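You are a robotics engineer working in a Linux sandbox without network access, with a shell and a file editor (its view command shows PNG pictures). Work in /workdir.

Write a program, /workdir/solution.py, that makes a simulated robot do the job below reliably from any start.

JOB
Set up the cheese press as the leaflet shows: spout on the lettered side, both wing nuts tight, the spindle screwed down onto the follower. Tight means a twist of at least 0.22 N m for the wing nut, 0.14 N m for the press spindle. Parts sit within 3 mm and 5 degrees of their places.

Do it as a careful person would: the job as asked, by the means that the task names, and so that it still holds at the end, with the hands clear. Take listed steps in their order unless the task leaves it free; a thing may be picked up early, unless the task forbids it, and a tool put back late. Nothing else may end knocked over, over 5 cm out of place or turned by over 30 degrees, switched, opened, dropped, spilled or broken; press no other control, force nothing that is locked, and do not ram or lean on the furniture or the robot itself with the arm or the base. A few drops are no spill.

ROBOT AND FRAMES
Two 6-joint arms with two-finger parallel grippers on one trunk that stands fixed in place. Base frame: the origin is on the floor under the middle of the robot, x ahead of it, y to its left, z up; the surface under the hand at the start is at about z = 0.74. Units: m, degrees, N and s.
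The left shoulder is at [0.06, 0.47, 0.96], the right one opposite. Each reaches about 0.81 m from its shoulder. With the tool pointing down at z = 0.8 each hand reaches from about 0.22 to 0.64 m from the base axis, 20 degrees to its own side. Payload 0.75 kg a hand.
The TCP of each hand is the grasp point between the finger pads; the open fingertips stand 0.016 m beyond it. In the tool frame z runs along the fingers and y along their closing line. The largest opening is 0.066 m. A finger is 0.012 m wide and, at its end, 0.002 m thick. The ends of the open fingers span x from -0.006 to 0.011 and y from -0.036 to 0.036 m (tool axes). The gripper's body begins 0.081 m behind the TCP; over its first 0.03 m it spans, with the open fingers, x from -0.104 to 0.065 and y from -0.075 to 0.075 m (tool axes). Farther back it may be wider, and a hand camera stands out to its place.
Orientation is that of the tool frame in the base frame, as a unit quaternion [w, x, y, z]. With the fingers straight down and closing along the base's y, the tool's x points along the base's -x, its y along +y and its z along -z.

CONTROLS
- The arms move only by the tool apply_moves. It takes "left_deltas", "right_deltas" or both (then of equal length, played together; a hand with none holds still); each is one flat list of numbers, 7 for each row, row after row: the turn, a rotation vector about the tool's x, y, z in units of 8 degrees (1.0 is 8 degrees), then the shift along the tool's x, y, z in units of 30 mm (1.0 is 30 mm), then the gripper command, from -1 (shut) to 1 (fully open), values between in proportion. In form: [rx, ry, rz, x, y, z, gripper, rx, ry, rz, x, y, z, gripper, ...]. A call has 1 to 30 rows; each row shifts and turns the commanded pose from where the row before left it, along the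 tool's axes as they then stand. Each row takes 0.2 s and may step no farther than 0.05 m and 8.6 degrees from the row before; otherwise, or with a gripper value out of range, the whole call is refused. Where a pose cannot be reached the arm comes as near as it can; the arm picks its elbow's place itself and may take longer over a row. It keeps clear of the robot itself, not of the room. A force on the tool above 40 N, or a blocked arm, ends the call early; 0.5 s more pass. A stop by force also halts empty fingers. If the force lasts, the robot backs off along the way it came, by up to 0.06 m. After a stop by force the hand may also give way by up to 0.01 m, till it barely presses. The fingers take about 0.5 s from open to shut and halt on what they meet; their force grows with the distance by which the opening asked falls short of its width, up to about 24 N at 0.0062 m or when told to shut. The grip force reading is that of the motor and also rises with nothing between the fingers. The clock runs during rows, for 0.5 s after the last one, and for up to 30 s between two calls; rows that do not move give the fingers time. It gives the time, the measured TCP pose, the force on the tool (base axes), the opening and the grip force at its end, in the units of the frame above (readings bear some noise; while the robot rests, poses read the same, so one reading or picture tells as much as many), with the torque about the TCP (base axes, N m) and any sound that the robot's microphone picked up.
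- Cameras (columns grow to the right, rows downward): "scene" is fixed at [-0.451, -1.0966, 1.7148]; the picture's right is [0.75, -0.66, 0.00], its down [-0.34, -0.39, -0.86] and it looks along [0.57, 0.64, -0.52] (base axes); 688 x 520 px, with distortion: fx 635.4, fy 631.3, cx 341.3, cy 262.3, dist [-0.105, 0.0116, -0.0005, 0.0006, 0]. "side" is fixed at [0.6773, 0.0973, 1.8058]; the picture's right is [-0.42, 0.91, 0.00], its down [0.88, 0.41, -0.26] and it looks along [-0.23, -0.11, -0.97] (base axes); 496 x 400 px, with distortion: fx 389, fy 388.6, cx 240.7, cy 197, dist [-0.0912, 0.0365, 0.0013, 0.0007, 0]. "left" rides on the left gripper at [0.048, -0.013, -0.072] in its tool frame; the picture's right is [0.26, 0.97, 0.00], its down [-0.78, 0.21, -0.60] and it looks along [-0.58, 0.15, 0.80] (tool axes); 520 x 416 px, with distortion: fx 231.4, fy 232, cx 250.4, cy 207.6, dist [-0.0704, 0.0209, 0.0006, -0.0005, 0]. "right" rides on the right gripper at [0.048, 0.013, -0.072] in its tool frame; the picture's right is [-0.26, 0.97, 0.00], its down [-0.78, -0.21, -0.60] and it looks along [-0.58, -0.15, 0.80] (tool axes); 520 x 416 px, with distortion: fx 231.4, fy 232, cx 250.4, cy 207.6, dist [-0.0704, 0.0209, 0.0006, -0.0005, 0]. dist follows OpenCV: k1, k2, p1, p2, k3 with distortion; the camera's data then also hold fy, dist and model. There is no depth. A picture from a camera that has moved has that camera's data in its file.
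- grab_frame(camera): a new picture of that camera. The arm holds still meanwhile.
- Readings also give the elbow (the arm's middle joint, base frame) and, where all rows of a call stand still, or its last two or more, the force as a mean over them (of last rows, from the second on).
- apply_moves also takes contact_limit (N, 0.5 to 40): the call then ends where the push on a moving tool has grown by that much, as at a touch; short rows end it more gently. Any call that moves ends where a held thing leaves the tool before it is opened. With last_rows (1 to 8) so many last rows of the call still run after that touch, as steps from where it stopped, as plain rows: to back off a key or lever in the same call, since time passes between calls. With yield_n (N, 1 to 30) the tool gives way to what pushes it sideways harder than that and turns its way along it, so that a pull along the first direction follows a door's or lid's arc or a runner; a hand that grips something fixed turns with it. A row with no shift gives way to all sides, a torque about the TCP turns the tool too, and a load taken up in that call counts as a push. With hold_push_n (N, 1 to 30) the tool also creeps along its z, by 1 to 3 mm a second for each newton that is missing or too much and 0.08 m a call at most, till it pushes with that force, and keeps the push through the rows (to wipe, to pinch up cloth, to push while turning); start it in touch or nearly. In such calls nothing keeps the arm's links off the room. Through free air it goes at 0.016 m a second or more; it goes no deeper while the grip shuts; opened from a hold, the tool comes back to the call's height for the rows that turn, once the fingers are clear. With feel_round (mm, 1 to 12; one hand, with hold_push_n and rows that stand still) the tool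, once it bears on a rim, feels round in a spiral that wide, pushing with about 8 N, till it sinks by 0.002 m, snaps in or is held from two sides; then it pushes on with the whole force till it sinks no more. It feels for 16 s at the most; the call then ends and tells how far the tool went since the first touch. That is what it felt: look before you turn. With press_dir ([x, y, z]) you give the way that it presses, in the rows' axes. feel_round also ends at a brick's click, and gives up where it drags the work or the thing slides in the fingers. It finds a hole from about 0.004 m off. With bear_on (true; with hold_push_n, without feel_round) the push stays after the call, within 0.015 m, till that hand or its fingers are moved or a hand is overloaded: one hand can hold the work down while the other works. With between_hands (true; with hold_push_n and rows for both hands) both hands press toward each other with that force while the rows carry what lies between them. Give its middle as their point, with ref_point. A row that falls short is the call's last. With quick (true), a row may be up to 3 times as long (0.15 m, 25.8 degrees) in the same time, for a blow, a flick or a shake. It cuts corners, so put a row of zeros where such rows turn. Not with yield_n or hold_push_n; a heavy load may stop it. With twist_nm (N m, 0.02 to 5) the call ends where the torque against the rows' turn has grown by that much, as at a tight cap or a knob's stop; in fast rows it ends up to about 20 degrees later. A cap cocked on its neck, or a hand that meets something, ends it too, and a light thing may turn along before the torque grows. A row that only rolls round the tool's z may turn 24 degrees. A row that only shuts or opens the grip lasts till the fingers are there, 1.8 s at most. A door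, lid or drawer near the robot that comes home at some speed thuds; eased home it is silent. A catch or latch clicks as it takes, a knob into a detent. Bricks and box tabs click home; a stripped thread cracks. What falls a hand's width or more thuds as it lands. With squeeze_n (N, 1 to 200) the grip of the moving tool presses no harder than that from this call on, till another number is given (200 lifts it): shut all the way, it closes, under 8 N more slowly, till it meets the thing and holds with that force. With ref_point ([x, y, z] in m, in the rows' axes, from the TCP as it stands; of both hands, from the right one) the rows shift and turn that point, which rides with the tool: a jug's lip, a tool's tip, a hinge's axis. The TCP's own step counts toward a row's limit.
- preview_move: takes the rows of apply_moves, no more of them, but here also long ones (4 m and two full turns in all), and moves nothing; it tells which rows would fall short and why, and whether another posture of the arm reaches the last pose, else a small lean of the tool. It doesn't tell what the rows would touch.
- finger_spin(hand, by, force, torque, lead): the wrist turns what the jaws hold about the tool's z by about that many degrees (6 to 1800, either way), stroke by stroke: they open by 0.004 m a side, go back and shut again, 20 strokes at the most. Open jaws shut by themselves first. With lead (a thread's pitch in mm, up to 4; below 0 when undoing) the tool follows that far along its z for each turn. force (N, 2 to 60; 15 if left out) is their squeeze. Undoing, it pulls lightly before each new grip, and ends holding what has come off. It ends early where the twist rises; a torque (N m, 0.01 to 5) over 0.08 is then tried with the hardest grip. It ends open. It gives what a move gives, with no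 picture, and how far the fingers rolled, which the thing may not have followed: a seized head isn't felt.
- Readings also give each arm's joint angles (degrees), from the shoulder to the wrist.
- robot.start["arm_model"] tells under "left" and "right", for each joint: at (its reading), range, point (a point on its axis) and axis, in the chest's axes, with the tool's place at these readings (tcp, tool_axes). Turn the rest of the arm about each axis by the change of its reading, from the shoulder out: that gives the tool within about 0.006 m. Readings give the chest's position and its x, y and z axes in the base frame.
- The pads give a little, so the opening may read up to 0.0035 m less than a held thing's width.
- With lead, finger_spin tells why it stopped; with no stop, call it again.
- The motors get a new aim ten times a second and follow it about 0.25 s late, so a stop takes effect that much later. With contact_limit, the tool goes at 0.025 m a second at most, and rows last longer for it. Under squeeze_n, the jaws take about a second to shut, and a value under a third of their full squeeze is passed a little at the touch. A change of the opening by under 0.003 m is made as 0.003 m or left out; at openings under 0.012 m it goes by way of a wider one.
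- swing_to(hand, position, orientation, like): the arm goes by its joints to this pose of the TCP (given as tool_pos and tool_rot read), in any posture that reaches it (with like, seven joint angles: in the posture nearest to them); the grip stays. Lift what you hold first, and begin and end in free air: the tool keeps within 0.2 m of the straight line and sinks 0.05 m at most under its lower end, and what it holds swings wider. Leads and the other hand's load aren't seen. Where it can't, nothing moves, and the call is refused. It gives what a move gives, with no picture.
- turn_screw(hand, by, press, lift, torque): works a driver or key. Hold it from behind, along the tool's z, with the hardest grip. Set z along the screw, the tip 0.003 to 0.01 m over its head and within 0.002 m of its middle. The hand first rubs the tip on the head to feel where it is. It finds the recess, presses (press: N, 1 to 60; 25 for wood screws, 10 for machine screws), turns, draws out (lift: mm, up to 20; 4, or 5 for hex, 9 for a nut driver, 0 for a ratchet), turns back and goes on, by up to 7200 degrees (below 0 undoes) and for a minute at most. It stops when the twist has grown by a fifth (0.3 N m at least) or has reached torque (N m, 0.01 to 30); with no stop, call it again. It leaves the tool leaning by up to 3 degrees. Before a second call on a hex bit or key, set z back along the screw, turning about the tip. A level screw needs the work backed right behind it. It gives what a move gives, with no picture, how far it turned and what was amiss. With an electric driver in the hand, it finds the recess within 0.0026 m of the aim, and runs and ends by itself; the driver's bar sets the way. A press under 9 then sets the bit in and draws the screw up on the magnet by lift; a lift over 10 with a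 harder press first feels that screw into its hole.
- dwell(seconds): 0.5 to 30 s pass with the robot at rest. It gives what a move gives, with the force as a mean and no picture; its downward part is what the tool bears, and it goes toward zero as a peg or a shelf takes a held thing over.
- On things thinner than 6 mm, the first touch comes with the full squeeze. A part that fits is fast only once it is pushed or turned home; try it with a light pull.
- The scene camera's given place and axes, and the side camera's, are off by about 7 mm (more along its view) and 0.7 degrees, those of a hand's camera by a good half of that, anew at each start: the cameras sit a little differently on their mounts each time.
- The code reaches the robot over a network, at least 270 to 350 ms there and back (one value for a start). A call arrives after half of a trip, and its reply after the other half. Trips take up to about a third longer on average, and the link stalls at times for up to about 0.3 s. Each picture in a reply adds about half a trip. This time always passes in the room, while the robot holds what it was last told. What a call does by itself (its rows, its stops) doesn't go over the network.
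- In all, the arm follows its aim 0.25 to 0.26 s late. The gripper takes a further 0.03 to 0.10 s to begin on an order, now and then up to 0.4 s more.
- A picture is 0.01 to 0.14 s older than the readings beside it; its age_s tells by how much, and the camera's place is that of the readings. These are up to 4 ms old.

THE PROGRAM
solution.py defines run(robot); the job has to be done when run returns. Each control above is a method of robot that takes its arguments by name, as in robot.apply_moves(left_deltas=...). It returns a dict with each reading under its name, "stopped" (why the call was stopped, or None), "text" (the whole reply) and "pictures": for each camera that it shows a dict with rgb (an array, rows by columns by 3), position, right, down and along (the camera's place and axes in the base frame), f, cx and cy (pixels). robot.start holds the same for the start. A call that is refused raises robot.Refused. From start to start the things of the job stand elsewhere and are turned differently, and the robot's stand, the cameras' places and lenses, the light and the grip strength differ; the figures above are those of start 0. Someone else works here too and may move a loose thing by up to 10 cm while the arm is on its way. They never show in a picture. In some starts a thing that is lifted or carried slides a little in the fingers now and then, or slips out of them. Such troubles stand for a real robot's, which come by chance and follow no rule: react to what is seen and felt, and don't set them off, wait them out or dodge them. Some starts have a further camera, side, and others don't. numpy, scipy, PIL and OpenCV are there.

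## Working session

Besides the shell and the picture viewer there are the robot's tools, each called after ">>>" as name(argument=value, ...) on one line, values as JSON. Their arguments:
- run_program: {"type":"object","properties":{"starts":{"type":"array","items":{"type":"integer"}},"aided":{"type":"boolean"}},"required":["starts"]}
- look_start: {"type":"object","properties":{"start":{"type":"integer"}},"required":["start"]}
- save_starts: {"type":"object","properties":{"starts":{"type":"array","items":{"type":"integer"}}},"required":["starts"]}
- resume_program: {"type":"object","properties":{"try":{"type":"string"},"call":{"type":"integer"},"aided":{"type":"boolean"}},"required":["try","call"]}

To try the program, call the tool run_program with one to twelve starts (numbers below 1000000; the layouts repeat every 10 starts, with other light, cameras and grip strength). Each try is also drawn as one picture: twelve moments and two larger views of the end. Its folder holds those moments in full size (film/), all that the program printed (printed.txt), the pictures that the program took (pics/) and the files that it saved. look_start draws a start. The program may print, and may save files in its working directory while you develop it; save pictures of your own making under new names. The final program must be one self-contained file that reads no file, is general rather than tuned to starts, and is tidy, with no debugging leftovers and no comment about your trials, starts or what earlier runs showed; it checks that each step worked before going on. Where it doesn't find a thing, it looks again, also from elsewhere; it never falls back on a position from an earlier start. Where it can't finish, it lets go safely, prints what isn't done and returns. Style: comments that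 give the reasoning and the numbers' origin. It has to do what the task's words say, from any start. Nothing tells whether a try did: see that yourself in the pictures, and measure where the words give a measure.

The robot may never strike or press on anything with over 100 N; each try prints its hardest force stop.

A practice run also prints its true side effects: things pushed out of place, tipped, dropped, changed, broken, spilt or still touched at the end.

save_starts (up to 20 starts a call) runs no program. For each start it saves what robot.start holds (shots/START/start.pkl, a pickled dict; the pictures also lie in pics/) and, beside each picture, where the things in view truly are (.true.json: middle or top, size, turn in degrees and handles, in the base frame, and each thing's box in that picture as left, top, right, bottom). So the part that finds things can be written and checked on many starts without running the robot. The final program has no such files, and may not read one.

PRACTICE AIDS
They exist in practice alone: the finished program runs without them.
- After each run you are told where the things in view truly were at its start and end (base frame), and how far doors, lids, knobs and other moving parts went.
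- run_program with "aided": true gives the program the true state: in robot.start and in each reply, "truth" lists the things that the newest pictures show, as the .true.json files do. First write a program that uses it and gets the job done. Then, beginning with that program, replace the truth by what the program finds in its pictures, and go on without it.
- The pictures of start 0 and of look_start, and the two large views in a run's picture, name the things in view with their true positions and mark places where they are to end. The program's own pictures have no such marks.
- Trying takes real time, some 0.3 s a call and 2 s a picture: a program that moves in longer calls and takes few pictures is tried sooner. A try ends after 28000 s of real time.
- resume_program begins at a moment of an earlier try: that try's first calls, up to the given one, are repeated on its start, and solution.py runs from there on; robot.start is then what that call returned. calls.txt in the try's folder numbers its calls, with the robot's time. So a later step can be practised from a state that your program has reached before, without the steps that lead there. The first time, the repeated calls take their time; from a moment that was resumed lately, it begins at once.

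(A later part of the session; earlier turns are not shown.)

```bash
cd /workdir; cat src/c_view.py src/d_hand.py
```

```text
# ---------------------------------------------------------------- pictures

# The best twist; what the picture alone says of it, in information form; how many edge points, and what part fit.
Fit = namedtuple('Fit', 'twist information pull points quality')
NO_FIT = Fit(np.zeros(6), np.zeros((6, 6)), np.zeros(6), 0, 0)
EDGE_WAYS = 8
BORDER = 64


class View:
    """One picture of a hand camera. Its pose is kept up to date by the filter."""

    def __init__(self, picture, camera):
        self.camera = camera
        self.image = cv2.GaussianBlur(picture['rgb'].astype(np.float32), (0, 0), 0.6)
        self.size = np.array(self.image.shape[1::-1])
        self.focal = np.array([picture['f'], picture.get('fy', picture['f'])])
        self.centre = np.array([picture['cx'], picture['cy']])
        self.distortion = np.array(picture.get('dist', np.zeros(5)), float)
        self.covered = np.zeros(self.image.shape[:2], bool)
        self.maps, self.fits = {}, {}

    @property
    def eye(self):
        return self.camera.pose[:3, 3]

    def project(self, points):
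        """Pixels of the points; those behind or far beside the camera come out beside the picture."""
        local = place(inv(self.camera.pose), points)
        x, y = np.moveaxis(np.clip(local[..., :2] / np.maximum(local[..., 2:], 1e-6), -2, 2), -1, 0)
        k1, k2, p1, p2, k3 = self.distortion
        r2 = x * x + y * y
        radial = 1 + r2 * (k1 + r2 * (k2 + r2 * k3))
        return self.centre + self.focal * np.stack([x * radial + 2 * p1 * x * y + p2 * (r2 + 2 * x * x),
                                                    y * radial + 2 * p2 * x * y + p1 * (r2 + 2 * y * y)], -1)

    def rays(self, pixels):
        plane = cv2.undistortPoints(((pixels - self.centre) / self.focal).reshape(-1, 1, 2), np.eye(3), self.distortion)
        return np.c_[plane[:, 0], np.ones(len(plane))] @ self.camera.pose[:3, :3].T

    def at_height(self, pixels, z):
        rays = self.rays(np.asarray(pixels, float))
        return self.eye + rays * (z - self.eye[2]) / np.minimum(rays[:, 2:], -1e-3)

    def cover(self, shape, pose):
        """Marks the pixels that show this shape (the fingers), so that its edges are not taken for a part's."""
        columns, rows = (np.arange(2, n, 4.0) for n in self.size)
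        far = self.eye + self.rays(np.stack(np.meshgrid(columns, rows), -1))
        hidden = shape.hides(place(inv(pose), far), place(inv(pose), self.eye), 0.0005)
        self.covered = cv2.resize(hidden.reshape(len(rows), -1).astype(np.float32), self.size) > 0.2

    def free(self, pixels):
        index = np.clip(pixels.round().astype(int), 0, self.size - 1)
        return ((pixels > 3) & (pixels < self.size - 4)).all(-1) & ~self.covered[index[..., 1], index[..., 0]]

    def sample(self, pixels, layer=None):
        flat = pixels.reshape(len(pixels), -1, 2).astype(np.float32)
        values = cv2.remap(self.image if layer is None else layer, flat, None, cv2.INTER_LINEAR,
                           borderMode=cv2.BORDER_REPLICATE)
        return values.reshape(pixels.shape[:-1] + values.shape[2:])

    def outline(self, shape, pose, blockers=()):
        """The shape's visible edge points in the room, their pixels and the edges' normals in the picture."""
        eye = place(inv(pose), self.eye)
        local, ways = shape.outline(eye)
        points = place(pose, shape.rounded(local, ways, eye))
        pixels = self.project(points)
        seen = np.flatnonzero(self.free(pixels))
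        seen = seen[~shape.hides(local[seen], eye)]
        for other, other_pose in blockers:
            seen = seen[~other.hides(place(inv(other_pose), points[seen]), place(inv(other_pose), self.eye), 0.0005)]
        along = self.project(points[seen] + 1e-4 * ways[seen] @ pose[:3, :3].T) - pixels[seen]
        along /= norm(along, axis=1, keepdims=True) + 1e-12
        return points[seen], pixels[seen], along[:, ::-1] * [1, -1]

    def flow(self, points, about):
        """How the points' pixels move with a twist about that point: (points, 2, 6)."""
        steps = np.stack([self.project(points + 1e-6 * axis) - self.project(points) for axis in (X, Y, Z)], -1) * 1e6
        return np.concatenate([steps, np.cross((points - about)[:, None], steps)], -1)

    def nearest_edges(self, pixels, normals, reach):
        """For each pixel the offset along its normal to the most likely edge, and that edge's contrast."""
        offsets = np.arange(-reach - 1, reach + 1.01, 0.5)
        track = pixels[:, None] + normals[:, None] * offsets[:, None]
        colours = sum(self.sample(track + k * normals[:, None, ::-1] * [1, -1]) for k in (-1, 0, 1)) / 3
        slope = norm(colours[:, 2:] - colours[:, :-2], axis=2)
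        before, here, after = slope[:, :-2], slope[:, 1:-1], slope[:, 2:]
        found = offsets[2:-2] + np.clip(0.25 * (before - after) / np.minimum(before - 2 * here + after, -1e-6), -1, 1)
        # Contrast counts against the brightness; the 25 keeps the grain of dark places from passing as edges.
        contrast = (here >= before) * (here > after) * here / (colours[:, 2:-2].mean(2) + 25)
        best = np.arange(len(pixels)), (np.minimum(contrast, 0.25) * np.exp(-(found / reach) ** 2)).argmax(1)
        return found[best], contrast[best]

    def edge_maps(self, level=0):
        """For each of some directions, how near every pixel is to such an edge (0 to 255), with a border.

        With each level the edges are spread twice as wide."""
        if level not in self.maps:
            if level:
                size = 2 ** level + 1
                maps = [cv2.blur(cv2.dilate(edge, np.ones((size - 2, size - 2))), (size, size)) for edge in self.edge_maps(level - 1)]
            else:
                gx, gy = (cv2.Sobel(self.image, -1, *order) / 8 for order in ((1, 0), (0, 1)))
                slopes = [norm(gx * float(np.cos(a)) + gy * float(np.sin(a)), axis=2) for a in np.arange(EDGE_WAYS) * np.pi / EDGE_WAYS]
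                edges = [10 * (slopes[k] - slopes[k - EDGE_WAYS // 2]) / (self.image.mean(2) + 25) for k in range(EDGE_WAYS)]
                maps = [self.bordered(cv2.GaussianBlur(np.clip(edge, 0, 1), (0, 0), 1.0), 0.15) for edge in edges]
            self.maps[level] = np.array(maps)
        return self.maps[level]

    def bordered(self, layer, unknown):
        return (255 * np.pad(np.where(self.covered, unknown, layer), BORDER, constant_values=unknown)).astype(np.uint8)

    def index(self, pixels):
        return np.clip(pixels.round().astype(int) + BORDER, 0, self.size + 2 * BORDER - 1)

    def colours(self):
        """Every pixel's colour against the green table's; where little of that shows, as this camera last saw it."""
        if 'colours' not in self.maps:
            red, green, blue = np.moveaxis(np.log(self.image + 8), -1, 0)
            colours = np.dstack([red - green, blue - green, green])
            pixels = self.project(np.mgrid[0.22:0.8:0.01, -0.6:0.6:0.01, TABLE:1].reshape(3, -1).T)
            table = colours[tuple(pixels[self.free(pixels)].round().astype(int).T[::-1])]
            table = table[(table[:, 0] < -0.07) & (table[:, 1] < 0)]
            if len(table) > 150 or not hasattr(self.camera, 'table'):
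                self.camera.table = np.median(table, 0)
            self.maps['colours'] = colours - self.camera.table
        return self.maps['colours']

    def edge_scores(self, pixels, normals, level=0):
        index = self.index(pixels)
        way = np.round(np.arctan2(normals[..., 1], normals[..., 0]) / np.pi * EDGE_WAYS).astype(int) % EDGE_WAYS
        return self.edge_maps(level)[way, index[..., 1], index[..., 0]].mean(-1) / 255

    def fit(self, shape, pose, covariance, blockers=()):
        """The twist of the shape that lays its edges on the picture's, given how uncertain the pose is."""
        root = np.linalg.cholesky(covariance + 1e-12 * np.eye(6))
        points, pixels, normals = self.outline(shape, pose, blockers)
        if len(points) < 12:
            return NO_FIT
        some = slice(0, None, len(points) // 150 + 1)
        pixels, normals, flow = pixels[some], normals[some], self.flow(points[some], pose[:3, 3]) @ root
        doubt = np.percentile(norm(np.einsum('ni,nij->nj', normals, flow), axis=1), 70)
        fits, draw = [], np.random.default_rng(0)
        while len(fits) < (4 if doubt > 1 else 1) and all(fit.quality < 0.9 for _, fit in fits):
            # Where the edges may be pixels away, draw likely twists and home in on those that score best.
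            best, width = np.zeros((1, 6)), 1.3 * (doubt > 1)
            while width * doubt > 0.4:
                tries = np.vstack([best, best[draw.integers(len(best), size=900)] + width * draw.normal(size=(900, 6))])
                level = int(np.clip(np.log2(width * doubt) - len(fits) % 2 - 0.5, 0, 3))
                scores = self.edge_scores(pixels + np.moveaxis(flow @ tries.T, -1, 0), normals, level)
                best, width = tries[np.argsort(0.004 * (tries ** 2).sum(1) - scores)[:12]], 0.6 * width
            units, fit = self.refine(shape, pose, root, best[0], blockers)
            fits.append((fit.quality - 0.004 * units @ units, fit))
        return max(fits, key=lambda scored: scored[0])[1]

    def refine(self, shape, pose, root, units, blockers):
        """Gauss-Newton with ever shorter searches, in units of the prior's spread.

        Neighbouring points share their errors, so all together count as no more than 20 measurements of 0.5 px."""
        for reach in (4, 3, 3, 2, 2):
            points, pixels, normals = self.outline(shape, nudged(pose, root @ units), blockers)
            if len(points) < 12:
                return units, NO_FIT
            rows = np.einsum('ni,nij->nj', normals, self.flow(points, pose[:3, 3] + (root @ units)[:3]))
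            offsets, contrast = self.nearest_edges(pixels, normals, reach)
            weights = np.clip(contrast / 0.1, 0, 1) * (contrast > 0.03) / (1 + (offsets / (0.3 * reach)) ** 2) ** 2
            weights *= min(1, 20 / (weights.sum() + 1e-9)) / 0.5 ** 2
            information = rows.T @ (rows * weights[:, None])
            pull = information @ root @ units + rows.T @ (weights * offsets)
            units = np.linalg.solve(np.eye(6) + root.T @ information @ root, root.T @ pull)
        return units, Fit(root @ units, information, pull, len(points), np.mean((abs(offsets) < 1) & (contrast > 0.03)))


# ------------------------------------------------------------------ filter

class Thing:
    """Something with a pose in its parent's frame. Its errors are a twist in the parent's axes."""
    unknowns, lost = 6, False

    def __init__(self, name, shape=None, parent=None, local=np.eye(4)):
        self.name, self.shape, self.parent, self.local = name, shape, parent, local

    @property
    def pose(self):
        return self.parent.pose @ self.local if self.parent else self.local

    def effect(self, about):
        """The twist about that point of the room which each of the unknowns causes."""
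        axes = self.parent.pose[:3, :3] if self.parent else np.eye(3)
        return np.block([[axes, cross_matrix(self.pose[:3, 3] - about) @ axes], [np.zeros((3, 3)), axes]])

    def correct(self, step):
        self.local = nudged(self.local, step)


class Linkage(Thing):
    """An arm's true tool pose. Each joint is off its reading by an offset, a sag and a play that gravity takes up."""
    unknowns = 18
    # In degrees, and degrees for each N m: the sizes that the robot's description and calibration pictures give.
    SPREAD = np.array([1, 1, 1, 2.5, 2.5, 2.5, 0, 0.06, 0.1, 0.6, 0.6, 0.6, 0, 0, 0, 0.12, 0.12, 0.12])

    def __init__(self, side):
        super().__init__(side + ' arm')
        self.side, self.errors = side, np.zeros(18)

    def basis(self, angles):
        torques = gravity_torques(self.side, angles)
        return np.hstack([np.eye(6), np.diag(torques), np.diag(np.tanh(torques / 0.05))])

    def set(self, angles):
        self.angles, self.terms = angles, self.basis(angles)
        self.correct(0)

    def effect(self, about):
        return np.radians(np.hstack([np.cross(self.axes, about - self.pivots), self.axes]).T) @ self.terms

    def correct(self, step):
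        self.errors = self.errors + step
        self.axes, self.pivots, self.local = chain(self.side, self.angles + self.terms @ self.errors)


class Filter:
    """One Kalman filter for both arms' errors, the cameras' mounts and all parts' poses."""

    def __init__(self):
        self.slots, self.covariance = {}, np.zeros((0, 0))

    def put(self, thing, deviations):
        """Takes the thing in, or forgets how it was measured; it is now known this well."""
        if thing not in self.slots:
            self.slots[thing] = slice(len(self.covariance), len(self.covariance) + thing.unknowns)
            self.covariance = np.pad(self.covariance, (0, thing.unknowns))
        self.fade(thing, 0, deviations)
        return thing

    def fade(self, thing, keep, deviations):
        slot = self.slots[thing]
        self.covariance[slot] *= keep
        self.covariance[:, slot] *= keep
        self.covariance[slot, slot] += np.diag(np.square(deviations))

    def effect(self, thing, about):
        matrix = np.zeros((6, len(self.covariance)))
        while thing:
            matrix[:, self.slots[thing]] = thing.effect(about)
            thing = thing.parent
        return matrix

    def relative(self, thing, other):
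        """How the unknowns move the thing against the other, and the covariance of that twist."""
        about = thing.pose[:3, 3]
        matrix = self.effect(thing, about) - self.effect(other, about)
        return matrix, matrix @ self.covariance @ matrix.T

    def learn(self, thing, other, fit):
        """Takes in a fit of the thing against the other."""
        matrix, covariance = self.relative(thing, other)
        shared = self.covariance @ matrix.T
        gain = shared @ inv(np.eye(6) + fit.information @ covariance)
        self.covariance -= gain @ fit.information @ shared.T
        self.covariance = (self.covariance + self.covariance.T) / 2
        for each, slot in self.slots.items():
            each.correct(gain[slot] @ fit.pull)


# ------------------------------------------------------------------- hands

# What the joint errors do not explain: it changes over about 25 degrees of joint travel.
HAND_SLACK = spread([0.7, 0.7, 0.9], [0.25, 0.25, 0.15])
MOUNT_SLACK = spread(3, 0.4)
FULL_GAP = 0.066
# A command never runs farther ahead of a joint than this (degrees); the motors are at their limit by then.
MOST_TRAIL = 2.5
# Degrees that each joint gives for each N m, from the readings while the hand pushes on something fixed.
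GIVE = np.array([0.75, 0.2, 0.24, 0.74, 1.5, 5.5])


def camera_pose(picture):
    pose = shift(picture['position'])
    pose[:3, :3] = Rotation.from_matrix(np.array([picture[axis] for axis in ('right', 'down', 'along')]).T).as_matrix()
    return pose


class Hand(Thing):
    """One arm with its gripper and camera. Poses are true ones; angles are as the motors read them."""

    def __init__(self, robot, belief, side):
        super().__init__(side, GRIPPER, belief.put(Linkage(side), Linkage.SPREAD))
        self.robot, self.belief, self.side = robot, belief, side
        belief.put(self, HAND_SLACK)
        self.parent.set(self.read_angles(robot.start))
        self.take(robot.start)
        self.mount = inv(self.read_pose(robot.start)) @ camera_pose(robot.start['pictures'][side])
        self.camera = belief.put(Thing(side + ' camera', None, self, self.mount), MOUNT_SLACK)
        self.command, self.opening = self.angles - self.friction(self.angles)[0], self.gap
        self.held = self.grasp = None

    @property
    def angles(self):
        return self.parent.angles

    def read_pose(self, reply):
        pose = shift(reply[self.side + '_tool_pos'])
        pose[:3, :3] = Rotation.from_quat(np.roll(reply[self.side + '_tool_rot'], -1)).as_matrix()
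        return pose

    def read_angles(self, reply):
        """From the tool's pose, which is read more finely than the joints are."""
        coarse = np.delete(reply[self.side + '_joint angles'], 2) * JOINT_SIGN[self.side]
        fine = joint_angles(self.side, self.read_pose(reply))
        return fine if fine is not None and abs(fine - coarse).max() < 3 else coarse

    def take(self, reply):
        self.moved_to(self.read_angles(reply))
        self.gap = reply[self.side + '_finger_gap']
        self.force, self.torque = (np.array(reply[self.side + key]) for key in ('_wrist_force', '_ft_torque'))

    def moved_to(self, angles):
        travel = abs(angles - self.angles).max()
        keep = np.exp(-travel / 25 - 0.04 * min(travel, 1))
        self.local = nudged(np.eye(4), keep * twist_between(np.eye(4), self.local))
        self.belief.fade(self, keep, np.sqrt(1 - keep ** 2) * HAND_SLACK)
        self.parent.set(angles)

    def picture(self, picture=None):
        """A new view. The joints creep, so the arm's pose is taken from the picture's own data."""
        picture = picture or self.robot.grab_frame(camera=self.side)['pictures'][self.side]
        angles = joint_angles(self.side, camera_pose(picture) @ inv(self.mount))
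        if angles is not None and abs(angles - self.angles).max() < 5:
            self.moved_to(angles)
        view = View(picture, self.camera)
        view.hand, view.angles = self, self.angles
        if self.gap > 0.055 and not self.held:
            self.sight_fingers(view)
        view.cover(fingers_shape(round(self.gap, 3)), self.pose)
        return view

    def sight_fingers(self, view):
        """The open fingers tell where on the gripper the camera sits."""
        covariance = self.belief.relative(self, self.camera)[1]
        if covariance[:3, :3].trace() > 0.0005 ** 2:
            fit = view.fit(finger_edges(self.gap), self.pose, covariance)
            if fit.quality > 0.6:
                self.belief.learn(self, self.camera, fit)

    def aim(self, pose):
        """The motor angles that bring the tool truly to the pose, or None."""
        angles = joint_angles(self.side, pose @ inv(self.local))
        if angles is None or (angles < JOINT_LOW).any() or (angles > JOINT_HIGH).any():
            return None
        return angles - self.parent.basis(angles) @ self.parent.errors

    def friction(self, angles):
        """A joint rests within a band round its command: the band's middle and half width, in degrees."""
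        torques = gravity_torques(self.side, angles)
        return (np.array([0, 0.45, 0.45, 0, 0, 0]) + np.array([0, 0.07, 0, 2, 0.5, 0]) * torques,
                np.array([0.12, 0.35, 0.42, 0.27, 0.27, 0.22]) + np.array([0, 0.055, 0, 0, 0, 0]) * abs(torques))

    def send(self, commands, openings=(), **options):
        """Commands these motor angles one after the other. Returns why the robot stopped early, or None."""
        rows, last = [], chain(self.side, self.command)[2]
        for command, opening in itertools.zip_longest(commands, openings, fillvalue=self.opening):
            pose = chain(self.side, command)[2]
            step = twist_between(np.eye(4), inv(last) @ pose).round(9)
            rows.append([*np.degrees(step[3:]) / 8, *step[:3] / 0.03, 2 * opening / FULL_GAP - 1])
            last = pose
        for first in range(0, len(rows), 30):
            deltas = np.clip(rows[first:first + 30], -9, [9] * 6 + [1]).ravel().tolist()
            try:
                reply = self.robot.apply_moves(**{self.side + '_deltas': deltas}, **options)
            except self.robot.Refused as refusal:
                raise Trouble(f'a move was refused: {refusal}') from refusal
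            self.take(reply)
            stopped = reply['stopped']
            self.command = self.angles - self.friction(self.angles)[0] if stopped else commands[first:first + 30][-1]
            if self.held and self.gap < self.grasp.width / 2:
                self.held.lost = True
                raise Trouble(f'the {self.held.name} slipped out of the fingers')
            if stopped:
                return stopped
        return None

    def follow(self, path, touching=False, **options):
        """Moves through these motor angles, leading each joint by the friction that it has to overcome.

        In free air the command ends in the middle of the friction band, where the joints do not creep."""
        middle, half = self.friction(self.angles)
        start = last = self.angles
        trail, commands = np.clip(start - self.command - middle, -MOST_TRAIL, MOST_TRAIL), []
        for angles in path:
            middle, half = self.friction(angles)
            way = np.sign(angles - last)
            due = np.clip(abs(angles - last) / 0.06 - 0.3, 0, 1) * (-way * trail < half)
            trail = trail + due * (-way * half - trail)
            commands.append(angles - middle - trail)
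            last = angles
        commands += [commands[-1]] * 2 + [last - middle] * (not touching)
        stopped = self.send(subdivided([self.command] + commands, self.side), **options)
        if not stopped and not touching:
            # Only changes of the command matter, so loads and model errors are dropped from the reckoning here.
            trail = np.where(abs(self.angles - start) > 2, 0, self.angles - self.command - middle)
            self.command = self.angles - middle - np.clip(trail, -half, half)
        return stopped

    def line(self, goal, step=0.012):
        """Motor angles along the straight way to the pose."""
        start = self.pose
        twist = twist_between(start, goal)
        count = int(max(norm(twist[:3]) / step, np.degrees(norm(twist[3:])) / 4)) + 1
        path = [self.aim(nudged(start, twist * k / count)) for k in range(1, count + 1)]
        if path[-1] is None:
            raise Trouble(f'the {self.side} hand does not reach {goal[:3, 3].round(3)}')
        return [angles for angles in path if angles is not None]

    def move(self, goal, step=0.012, **options):
        return self.follow(self.line(goal, step), **options)

    def settle(self, goal, within=0.001, point=np.zeros(3), tries=6):
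        """Corrects until that point of the tool is so near its goal; the joints stick and slip by about 1 mm."""
        for _ in range(tries):
            error = twist_between(self.pose @ shift(point), goal @ shift(point))
            if norm(error[:3]) < within and np.degrees(norm(error[3:])) < max(0.8, 500 * within):
                return True
            if self.move(goal):
                break
        return False

    def sinking(self):
        """The degrees by which the joints turn while the tool sinks by 2 mm."""
        return self.line(raised(self.pose, -0.002))[-1] - self.line(self.pose)[-1]

    def dab(self, goal, ways, rise):
        """Rises to so far over the pose and comes down to it, with the joints arriving in these ways (1 or -1).

        Where the tool lands then repeats to about 0.4 mm, so a miss can be allowed for."""
        heights = np.linspace(rise, 0, int(rise / 0.002) + 1)
        path = np.array([self.line(raised(goal, height), 1)[-1] for height in heights])
        # 0.3 degrees take every joint through its play; that is made up in the first third of the way down.
        path -= 0.3 * ways * np.clip(3 * heights / rise - 2, 0, 1)[:, None]
        lifted = self.line(raised(self.pose, max(0, goal[2, 3] + rise - self.pose[2, 3])), 0.004)
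        return self.follow([*lifted, path[0], *path], touching=True)

    def levers(self):
        """The torque on each joint for each N that pushes the tool up."""
        axes, pivots, tool = chain(self.side, self.angles)
        return np.cross(axes, tool[:3, 3] - pivots)[:, 2]

    def loaded(self, angles, force):
        """The command with which the arm sinks to these angles against that force, without wandering sideways."""
        middle, half = self.friction(angles)
        return angles - middle + np.clip(self.sinking() / 0.06, -1, 1) * half - GIVE * self.levers() * force

    def press(self, goal, most, slack=0.0):
        """Goes on straight down to the pose, pushing with up to about so many N; returns the height that is left.

        Within the slack of the goal, a stall is taken for the end."""
        stiffness = 1 / np.radians(GIVE @ self.levers() ** 2)
        lead = self.command - self.loaded(self.angles, 0)
        force, drift = 0, np.zeros(3)
        for _ in range(80):
            height = self.pose[2, 3] - goal[2, 3]
            # A step that is not followed adds 6 N at the most.
            step = min(min(most, 6) / stiffness, height + slack + 0.001)
            angles = self.line(shift(-drift) @ raised(goal, height - step))[-1]
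            stopped = self.send(np.linspace(self.command, self.loaded(angles, force) + lead, 4)[1:])
            error = (self.pose - goal)[:3, 3]
            missed = step - (height - error[2])
            force, drift = max(0, force + 0.7 * stiffness * missed), np.clip(drift + 0.5 * error, -0.006, 0.006) * [1, 1, 0]
            say('  press', (error * 1000).round(1), round(force, 1), self.force, self.gap)
            # The force reading holds up to 6 N of the joints' friction.
            if stopped or max(force, self.force[2] - 6) > most or error[2] < (slack if missed > 0.8 * step else 0.0005 - slack):
                break
        return error[2]

    def relax(self):
        """Takes back what the command has run ahead of the arm while it touched something."""
        self.send(subdivided([self.command, self.angles - self.friction(self.angles)[0]], self.side))

    def grip(self, opening, squeeze=200):
        self.opening = min(opening, FULL_GAP)
        return self.send([self.command], squeeze_n=squeeze)

    def rolled(self, start, end, step):
        """Commands that roll the wrist from one angle to another, in rows of so many degrees."""
        count = max(1, int(np.ceil(abs(end - start) / step - 1e-6)))
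        return [np.r_[self.command[:5], angle] for angle in np.linspace(start, end, count + 1)[1:]]

    def stroke(self, start, end, opening):
        """Lets go, rolls back to the start, grips again and rolls forward till the end or till the twist rises.

        A stop comes 0.25 s late, so the way forward is slow."""
        back = self.rolled(self.command[5], start, 24)
        # The wrist is two rows late; a row that only works the fingers lasts till they are there.
        self.opening = 0
        return self.send([self.command, *back, *back[-1:] * 2, *self.rolled(start, end, 12)],
                         [opening] * (len(back) + 2), twist_nm=0.1)


def subdivided(path, side):
    """The path after its first point, with points put in so that no row exceeds 35 mm or 7.5 degrees."""
    result = []
    for start, end in zip(path, path[1:]):
        twist = twist_between(chain(side, start)[2], chain(side, end)[2])
        count = int(max(norm(twist[:3]) / 0.035, np.degrees(norm(twist[3:])) / 7.5, abs(end - start).max() / 12)) + 1
        result += list(np.linspace(start, end, count + 1)[1:])
    return result
```

```bash
cd /workdir; cat src/e_find.py src/f_scene.py
```

```text
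# ---------------------------------------------------------- finding things

def grid(*axes):
    return np.array(list(itertools.product(*axes)))


def round_about(radius, *heights):
    return np.array([place(turn(Z, angle), np.array([radius, 0, z])) for z in heights for angle in range(0, 360, 40)])


# Colours are log(red / green), log(blue / green) and log(green), each less the table's, which takes out the light
# and the camera's cast: their measured mean and spread. Then points that show in that colour, the part of the edges
# that fits at the least when the pose is right, the ways in which the thing can lie (turns about x and about its own
# axis), and by how many degrees it may be off these. Large things come first, since they calibrate the arms.
Looks = namedtuple('Looks', 'colour spread core quality rests tumble', defaults=([(0, 0)], 0))
LOOKS = {
    'base': Looks((0.35, -0.1, 0.27), (0.06, 0.07, 0.25),
                  grid(np.linspace(-0.11, 0.11, 6), (-0.07, -0.02, 0.02, 0.07), [BASE_TOP]), 0.78),
    'board': Looks((0.36, -0.09, -0.25), (0.07, 0.08, 0.35),
                   grid(np.linspace(-0.1, 0.1, 6), (-0.08, -0.02, 0.02, 0.08), [BOARD_TOP]), 0.68),
    'leaflet': Looks((0.29, 0.08, 0.55), (0.08, 0.1, 0.3),
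                     np.array([(x, 0.506 * z, z) for x in np.linspace(-0.2, 0.2, 7) for z in (0.006, 0.085, 0.16)]), 0.6),
    'mold': Looks((0.22, 0.05, 0.22), (0.08, 0.12, 0.35), round_about(0.043, 0.01, 0.045, 0.08), 0.72),
    'tray': Looks((0.19, 0.15, 0.28), (0.06, 0.07, 0.3),
                  np.vstack([round_about(0.052, 0.01), round_about(0.03, 0.003),
                             grid(both(0.005), (-0.075, -0.088, -0.1), [0.008])]), 0.6),
    'crossbar': Looks((0.59, -0.25, -0.12), (0.08, 0.09, 0.3), grid(np.linspace(-0.11, 0.11, 8), both(0.011), [0.015]), 0.8),
    'follower': Looks((0.57, -0.19, -0.3), (0.08, 0.11, 0.3),
                      np.vstack([round_about(0.038, 0.006), round_about(0.013, 0.04)]), 0.72),
    'tube': Looks((0.27, 0, -0.4), (0.12, 0.15, 0.5), grid([0], [0], np.linspace(0.01, 0.115, 8)), 0.8),
    'washer': Looks((-0.22, 0.58, -0.3), (0.16, 0.18, 0.35), round_about(0.009, 0.003), 0.7),
    'nut': Looks((0.39, -0.85, -0.1), (0.13, 0.28, 0.6),
                 np.array([(sign * x, 0, z) for sign in SIGNS
                           for x, z in ((0.004, 0.004), (0.004, 0.011), (0.012, 0.011), (0.018, 0.012), (0.018, 0.018))]),
                 0.68, [(0, 0), *itertools.product((90, 126), (-17, 0, 17))], 8),
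    'spindle': Looks((0.2, 0.2, -1), (0.14, 0.14, 0.45), round_about(0.015, 0.064), 0.66, [(90, 0), (73, 0), (180, 0)], 2)}
FALLEN = {'tube': dict(rests=[(0, 0), (90, 0)], tumble=2, quality=0.7)}
PAIRS = 'tube', 'washer', 'nut'
# The middle of the part of the table that the arms reach, and its half widths.
FIELD = (0.53, -0.03), (0.36, 0.68)


@functools.lru_cache(None)
def template(shape, bearing, height):
    """48 of the edge points that show from this direction (in steps of 15 degrees), and a point beside each."""
    eye = shape.middle + place(turn(Z, 15 * bearing) @ turn(Y, -15 * height), 0.3 * X)
    points, ways = shape.outline(eye)
    seen = np.flatnonzero(~shape.hides(points, eye))
    some = seen[np.linspace(0, len(seen) - 1, 48).astype(int)]
    return np.array([points[some], points[some] + 1e-4 * ways[some]])


def placed(poses, points):
    """The points, or a set of points for each, under each of many poses."""
    return points @ poses[:, :3, :3].swapaxes(1, 2) + poses[:, None, :3, 3]


# A thing found: how convincing it is, the view, and its pose in the camera's frame.
Sighting = namedtuple('Sighting', 'merit view local')


class Search:
    """Looks for one kind of thing in one picture: colours suggest poses, edges and colours together pick the best."""

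    def __init__(self, view, kind, looks, known, chance):
        self.view, self.kind, self.shape, self.looks, self.known, self.chance = view, kind, SHAPES[kind], looks, known, chance
        self.plates = [thing for thing in known if thing.name in PLATES and self.shape.radius < 0.07]
        self.likeness = np.exp(-(((view.colours() - self.looks.colour) / self.looks.spread) ** 2).sum(2) / 3)
        self.bordered = view.bordered(self.likeness, 0.3)

    def middles(self, poses):
        return placed(poses, self.shape.middle[None])[:, 0]

    def settled(self, poses):
        """The poses lowered onto the table, or onto the base, the board or a stand on it where they are over one."""
        floor = np.full(len(poses), TABLE)
        for plate in self.plates:
            over = place(inv(plate.pose), self.middles(poses))[:, :2]
            floor[(abs(over) < PLATES[plate.name][0]).all(1)] = TABLE + PLATES[plate.name][1]
            if (plate.name, self.kind) == ('board', 'washer'):
                floor[norm(over[:, None] - STANDS, axis=2).min(1) < 0.016] = TABLE + STAND_TOP
        poses[:, 2, 3] = floor - ((poses[:, 2, :3] @ self.shape.skin[::3].T).min(1) if self.looks.tumble else 0)
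        return poses

    def suggestions(self, count=4000):
        """Poses that put some point of the core on some pixel of the right colour, over the table."""
        pixels = grid(*[np.arange(1, size, 2) for size in self.view.size])
        weights = cv2.erode(self.likeness * ~self.view.covered, np.ones((2, 2)))[pixels[:, 1], pixels[:, 0]] ** 3
        spots = self.view.at_height(pixels, TABLE + self.shape.middle[2])
        weights = weights * (abs(spots[:, :2] - FIELD[0]) < FIELD[1]).all(1) + 1e-12
        pixels = pixels[self.chance.choice(len(pixels), count, p=weights / weights.sum())]
        rests = np.array(self.looks.rests)[self.chance.integers(len(self.looks.rests), size=count)]
        poses = np.tile(np.eye(4), (count, 1, 1))
        poses[:, :3, :3] = Rotation.from_euler('ZXZ', np.c_[self.chance.uniform(0, 360, count), rests], True).as_matrix()
        core = self.looks.core[self.chance.integers(len(self.looks.core), size=(count, 1))]
        for _ in range(3):
            points = placed(self.settled(poses), core)[:, 0]
            poses[:, :3, 3] += self.view.at_height(pixels, points[:, 2:]) - points
        return self.settled(poses[(abs(poses[:, :2, 3] - FIELD[0]) < FIELD[1]).all(1)])

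    def colour_scores(self, poses):
        index = self.view.index(self.view.project(placed(poses, self.looks.core)))
        return self.bordered[index[..., 1], index[..., 0]].mean(1) / 255

    def scores(self, poses, level=0):
        x, y, z = (np.einsum('nij,ni->nj', poses[:, :3, :3], self.view.eye - poses[:, :3, 3]) - self.shape.middle).T
        steps = (np.degrees([np.arctan2(y, x), np.arctan2(z, np.hypot(x, y))]) / 15).round().astype(int).T
        points = np.array([template(self.shape, *step) for step in steps.tolist()])
        pixels, beside = (self.view.project(placed(poses, points[:, k])) for k in (0, 1))
        return self.view.edge_scores(pixels, (beside - pixels)[..., ::-1] * [1, -1], level) + 0.7 * self.colour_scores(poses)

    def improved(self, poses):
        """Scatters copies round the best poses, ever more closely; returns the best score and pose."""
        pixel = norm(self.view.eye - poses[0, :3, 3]) / self.view.focal[0]
        for width, level in ((5, 2), (4, 2), (3, 1), (2, 1), (1.3, 0), (0.8, 0)):
            copies = poses[self.chance.integers(len(poses), size=200)]
            middles = self.middles(copies)
            turns = self.chance.normal(size=(200, 3)) * [self.looks.tumble / 20, self.looks.tumble / 20, 1]
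            turns *= min(0.3, width * pixel / self.shape.radius)
            copies[:, :3, :3] = Rotation.from_rotvec(turns).as_matrix() @ copies[:, :3, :3]
            copies[:, :3, 3] += middles - self.middles(copies) + self.chance.normal(0, 0.7 * width * pixel, (200, 3))
            poses = np.vstack([poses, self.settled(copies)])
            scores = self.scores(poses, level)
            poses = poses[np.argsort(-scores)[:8]]
        return scores.max(), poses[0]

    def vacant(self, pose, least):
        middle = place(pose, self.shape.middle)
        return all(norm(middle - place(thing.pose, thing.shape.middle)) > 0.016
                   and clearance(self.shape, pose, thing.shape, thing.pose, 0) > least
                   for thing in self.known if thing not in self.plates)

    def candidates(self):
        """The best poses from a few different places and turns, best first."""
        poses, results = self.suggestions(), []
        colours = self.colour_scores(poses)
        poses = poses[np.argsort(-colours)[:min(1500, (colours > 0.35).sum())]]
        poses = poses[np.argsort(-self.scores(poses, 2))] if len(poses) else poses
        while len(poses) and len(results) < 5:
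            apart = norm(placed(poses, self.looks.core) - place(poses[0], self.looks.core), axis=2).mean(1) / self.shape.radius
            away = norm(self.middles(poses) - self.middles(poses[:1]), axis=1) / self.shape.radius
            if self.vacant(poses[0], -0.012):
                results.append(self.improved(poses[apart < 0.3][:8]))
                poses = poses[(apart > 0.3) & ((away > 0.5) | (len(results) < 3))]
            else:
                poses = poses[away > 0.3]
        return [pose for _, pose in sorted(results, key=lambda result: -result[0]) if self.vacant(pose, -0.006)]

    def sightings(self, slack):
        """The candidates whose edges truly fit, given so much slack; whole, near and clear ones count most."""
        found, blockers = [], [(thing.shape, thing.pose) for thing in self.known]
        for pose in self.candidates()[:3]:
            eye = place(inv(pose), self.view.eye)
            if norm(eye) < 0.48 + self.shape.radius:
                fit = self.view.fit(self.shape, pose, np.diag(slack ** 2), blockers)
                pose = nudged(pose, fit.twist)
                shown = fit.points / np.sum(~self.shape.hides(self.shape.outline(eye)[0], eye))
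                if fit.quality > self.looks.quality and shown > 0.45:
                    merit = fit.quality + self.scores(pose[None])[0] + 0.3 * shown - norm(eye)
                    found.append(Sighting(merit, self.view, inv(self.view.camera.pose) @ pose))
        return found


# ---------------------------------------------------------------- planning

def strain(side, tool):
    """Near 0 for a pose that the arm takes with ease, 1 at a joint's limit, infinite beyond."""
    angles = joint_angles(side, tool)
    margins = -1 if angles is None else np.minimum(angles - JOINT_LOW, JOINT_HIGH - angles)
    return np.exp(-margins / 15).sum() if np.min(margins) > 3 else np.inf


def cheapest(options):
    """Of (rough cost, function for the rest of the cost, result), the result that costs least, or None."""
    least, best = np.inf, None
    for rough, rest, result in sorted(options, key=lambda option: option[0]):
        if rough >= least:
            break
        cost = rough + rest()
        if cost < least:
            least, best = cost, result
    return best


def rest_angles(side):
    """Drawn in and high, beside the work."""
    return joint_angles(side, shift(SHOULDER[side] + [0.24, 0, 0.1]) @ pointing(0, 0))


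class Planner:
    """Knows what stands where, and finds free poses and ways for the hands."""

    def __init__(self, robot):
        self.robot, self.belief, self.things, self.tips = robot, Filter(), [], []
        self.hands = self.left, self.right = [Hand(robot, self.belief, side) for side in ('left', 'right')]
        self.chance = np.random.default_rng(0)

    def other(self, hand):
        return self.right if hand is self.left else self.left

    def obstacles(self, hand, ignore=(), other_hand=True):
        other = self.other(hand)
        return ([(thing.shape, thing.pose) for thing in self.things if thing is not hand.held and thing not in ignore]
                + [(ROOM, np.eye(4))] + [(GRIPPER, other.pose), (fingers_shape(round(other.gap, 3)), other.pose)] * other_hand)

    def room_at(self, hand, angles, obstacles, gap=None, load=None, table=True):
        """The least clearance of gripper, forearm, fingers and load (a shape and its pose in the tool frame).

        The gripper's size is known less well than the fingers' is, so 8 mm are taken off its clearance."""
        _, pivots, tool = chain(hand.side, angles + hand.parent.terms @ hand.parent.errors)
        parts = [(GRIPPER, tool, 0.008), (fingers_shape(round(hand.gap if gap is None else gap, 3)), tool, 0)]
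        if load:
            parts.append((load[0], tool @ load[1], 0))
        forearm = np.linspace(pivots[2], pivots[3], 12)
        least = min(place(pose, shape.skin)[:, 2].min() - TABLE for shape, pose, _ in parts[:3 if table else 1])
        for other, other_pose in obstacles:
            least = min(least, other.distance(place(inv(other_pose), forearm)) - 0.045,
                        *[clearance(shape, pose, other, other_pose) - doubt for shape, pose, doubt in parts])
        return least

    def way_to(self, hand, goal):
        """A free way in joint space: straight if it can be, else by one or two points that lie higher."""
        obstacles, start = self.obstacles(hand), hand.angles
        load = hand.held and (hand.held.shape, hand.held.local)
        room = functools.partial(self.room_at, hand, obstacles=obstacles, load=load)
        ends = [(chain(hand.side, angles)[2][:3, 3], room(angles)) for angles in (start, goal)]

        def free(angles):
            # 2 cm cover what the arm cuts off its corners; near the ends there is only what the ends have.
            here = chain(hand.side, angles)[2][:3, 3]
            return room(angles) > min(0.02, *[0.7 * least - 0.002 + 0.1 * norm(here - point) for point, least in ends])

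        def higher(angles, height):
            tool = shift(0, 0, height) @ chain(hand.side, angles)[2]
            for inwards in np.arange(0, 0.3, 0.02):
                result = hand.aim(shift(inwards * (SHOULDER[hand.side] - tool[:3, 3]) * [1, 1, 0]) @ tool)
                if result is not None:
                    return result
            return angles

        plain = [[], *[[higher((start + goal) / 2, h)] for h in (0.05, 0.12)],
                 *[[higher(start, a), higher(goal, b)] for a, b in itertools.product((0.04, 0.1, 0.2), repeat=2)]]
        chancy = ([np.clip(higher(end, self.chance.uniform(0, 0.25)) + self.chance.normal(0, [12, 10, 12, 10, 10, 20]),
                           JOINT_LOW, JOINT_HIGH) for end in (start, goal)] for _ in range(150))
        for stops in itertools.chain(plain, chancy):
            path = subdivided([start, *stops, goal], hand.side)
            if all(map(free, stops + path[2::3] + path[1::3] + path[::3])):
                return path
        return None

    def travel(self, hand, goal):
        """Goes to a pose, or to motor angles, round whatever stands between."""
        angles = hand.aim(goal) if goal.ndim == 2 else goal
        path = None if angles is None else self.way_to(hand, angles)
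        if path is None:
            raise Trouble(f'no free way for the {hand.side} hand')
        # Shorter first and last steps, so that neither the arm nor its load is jerked.
        path = [(2 * hand.angles + path[0]) / 3, *path[:-1], (2 * path[-1] + [hand.angles, *path][-2]) / 3, path[-1]]
        stopped = hand.follow(path)
        if stopped:
            raise Trouble(f'the {hand.side} hand was stopped on its way: {stopped}')
```

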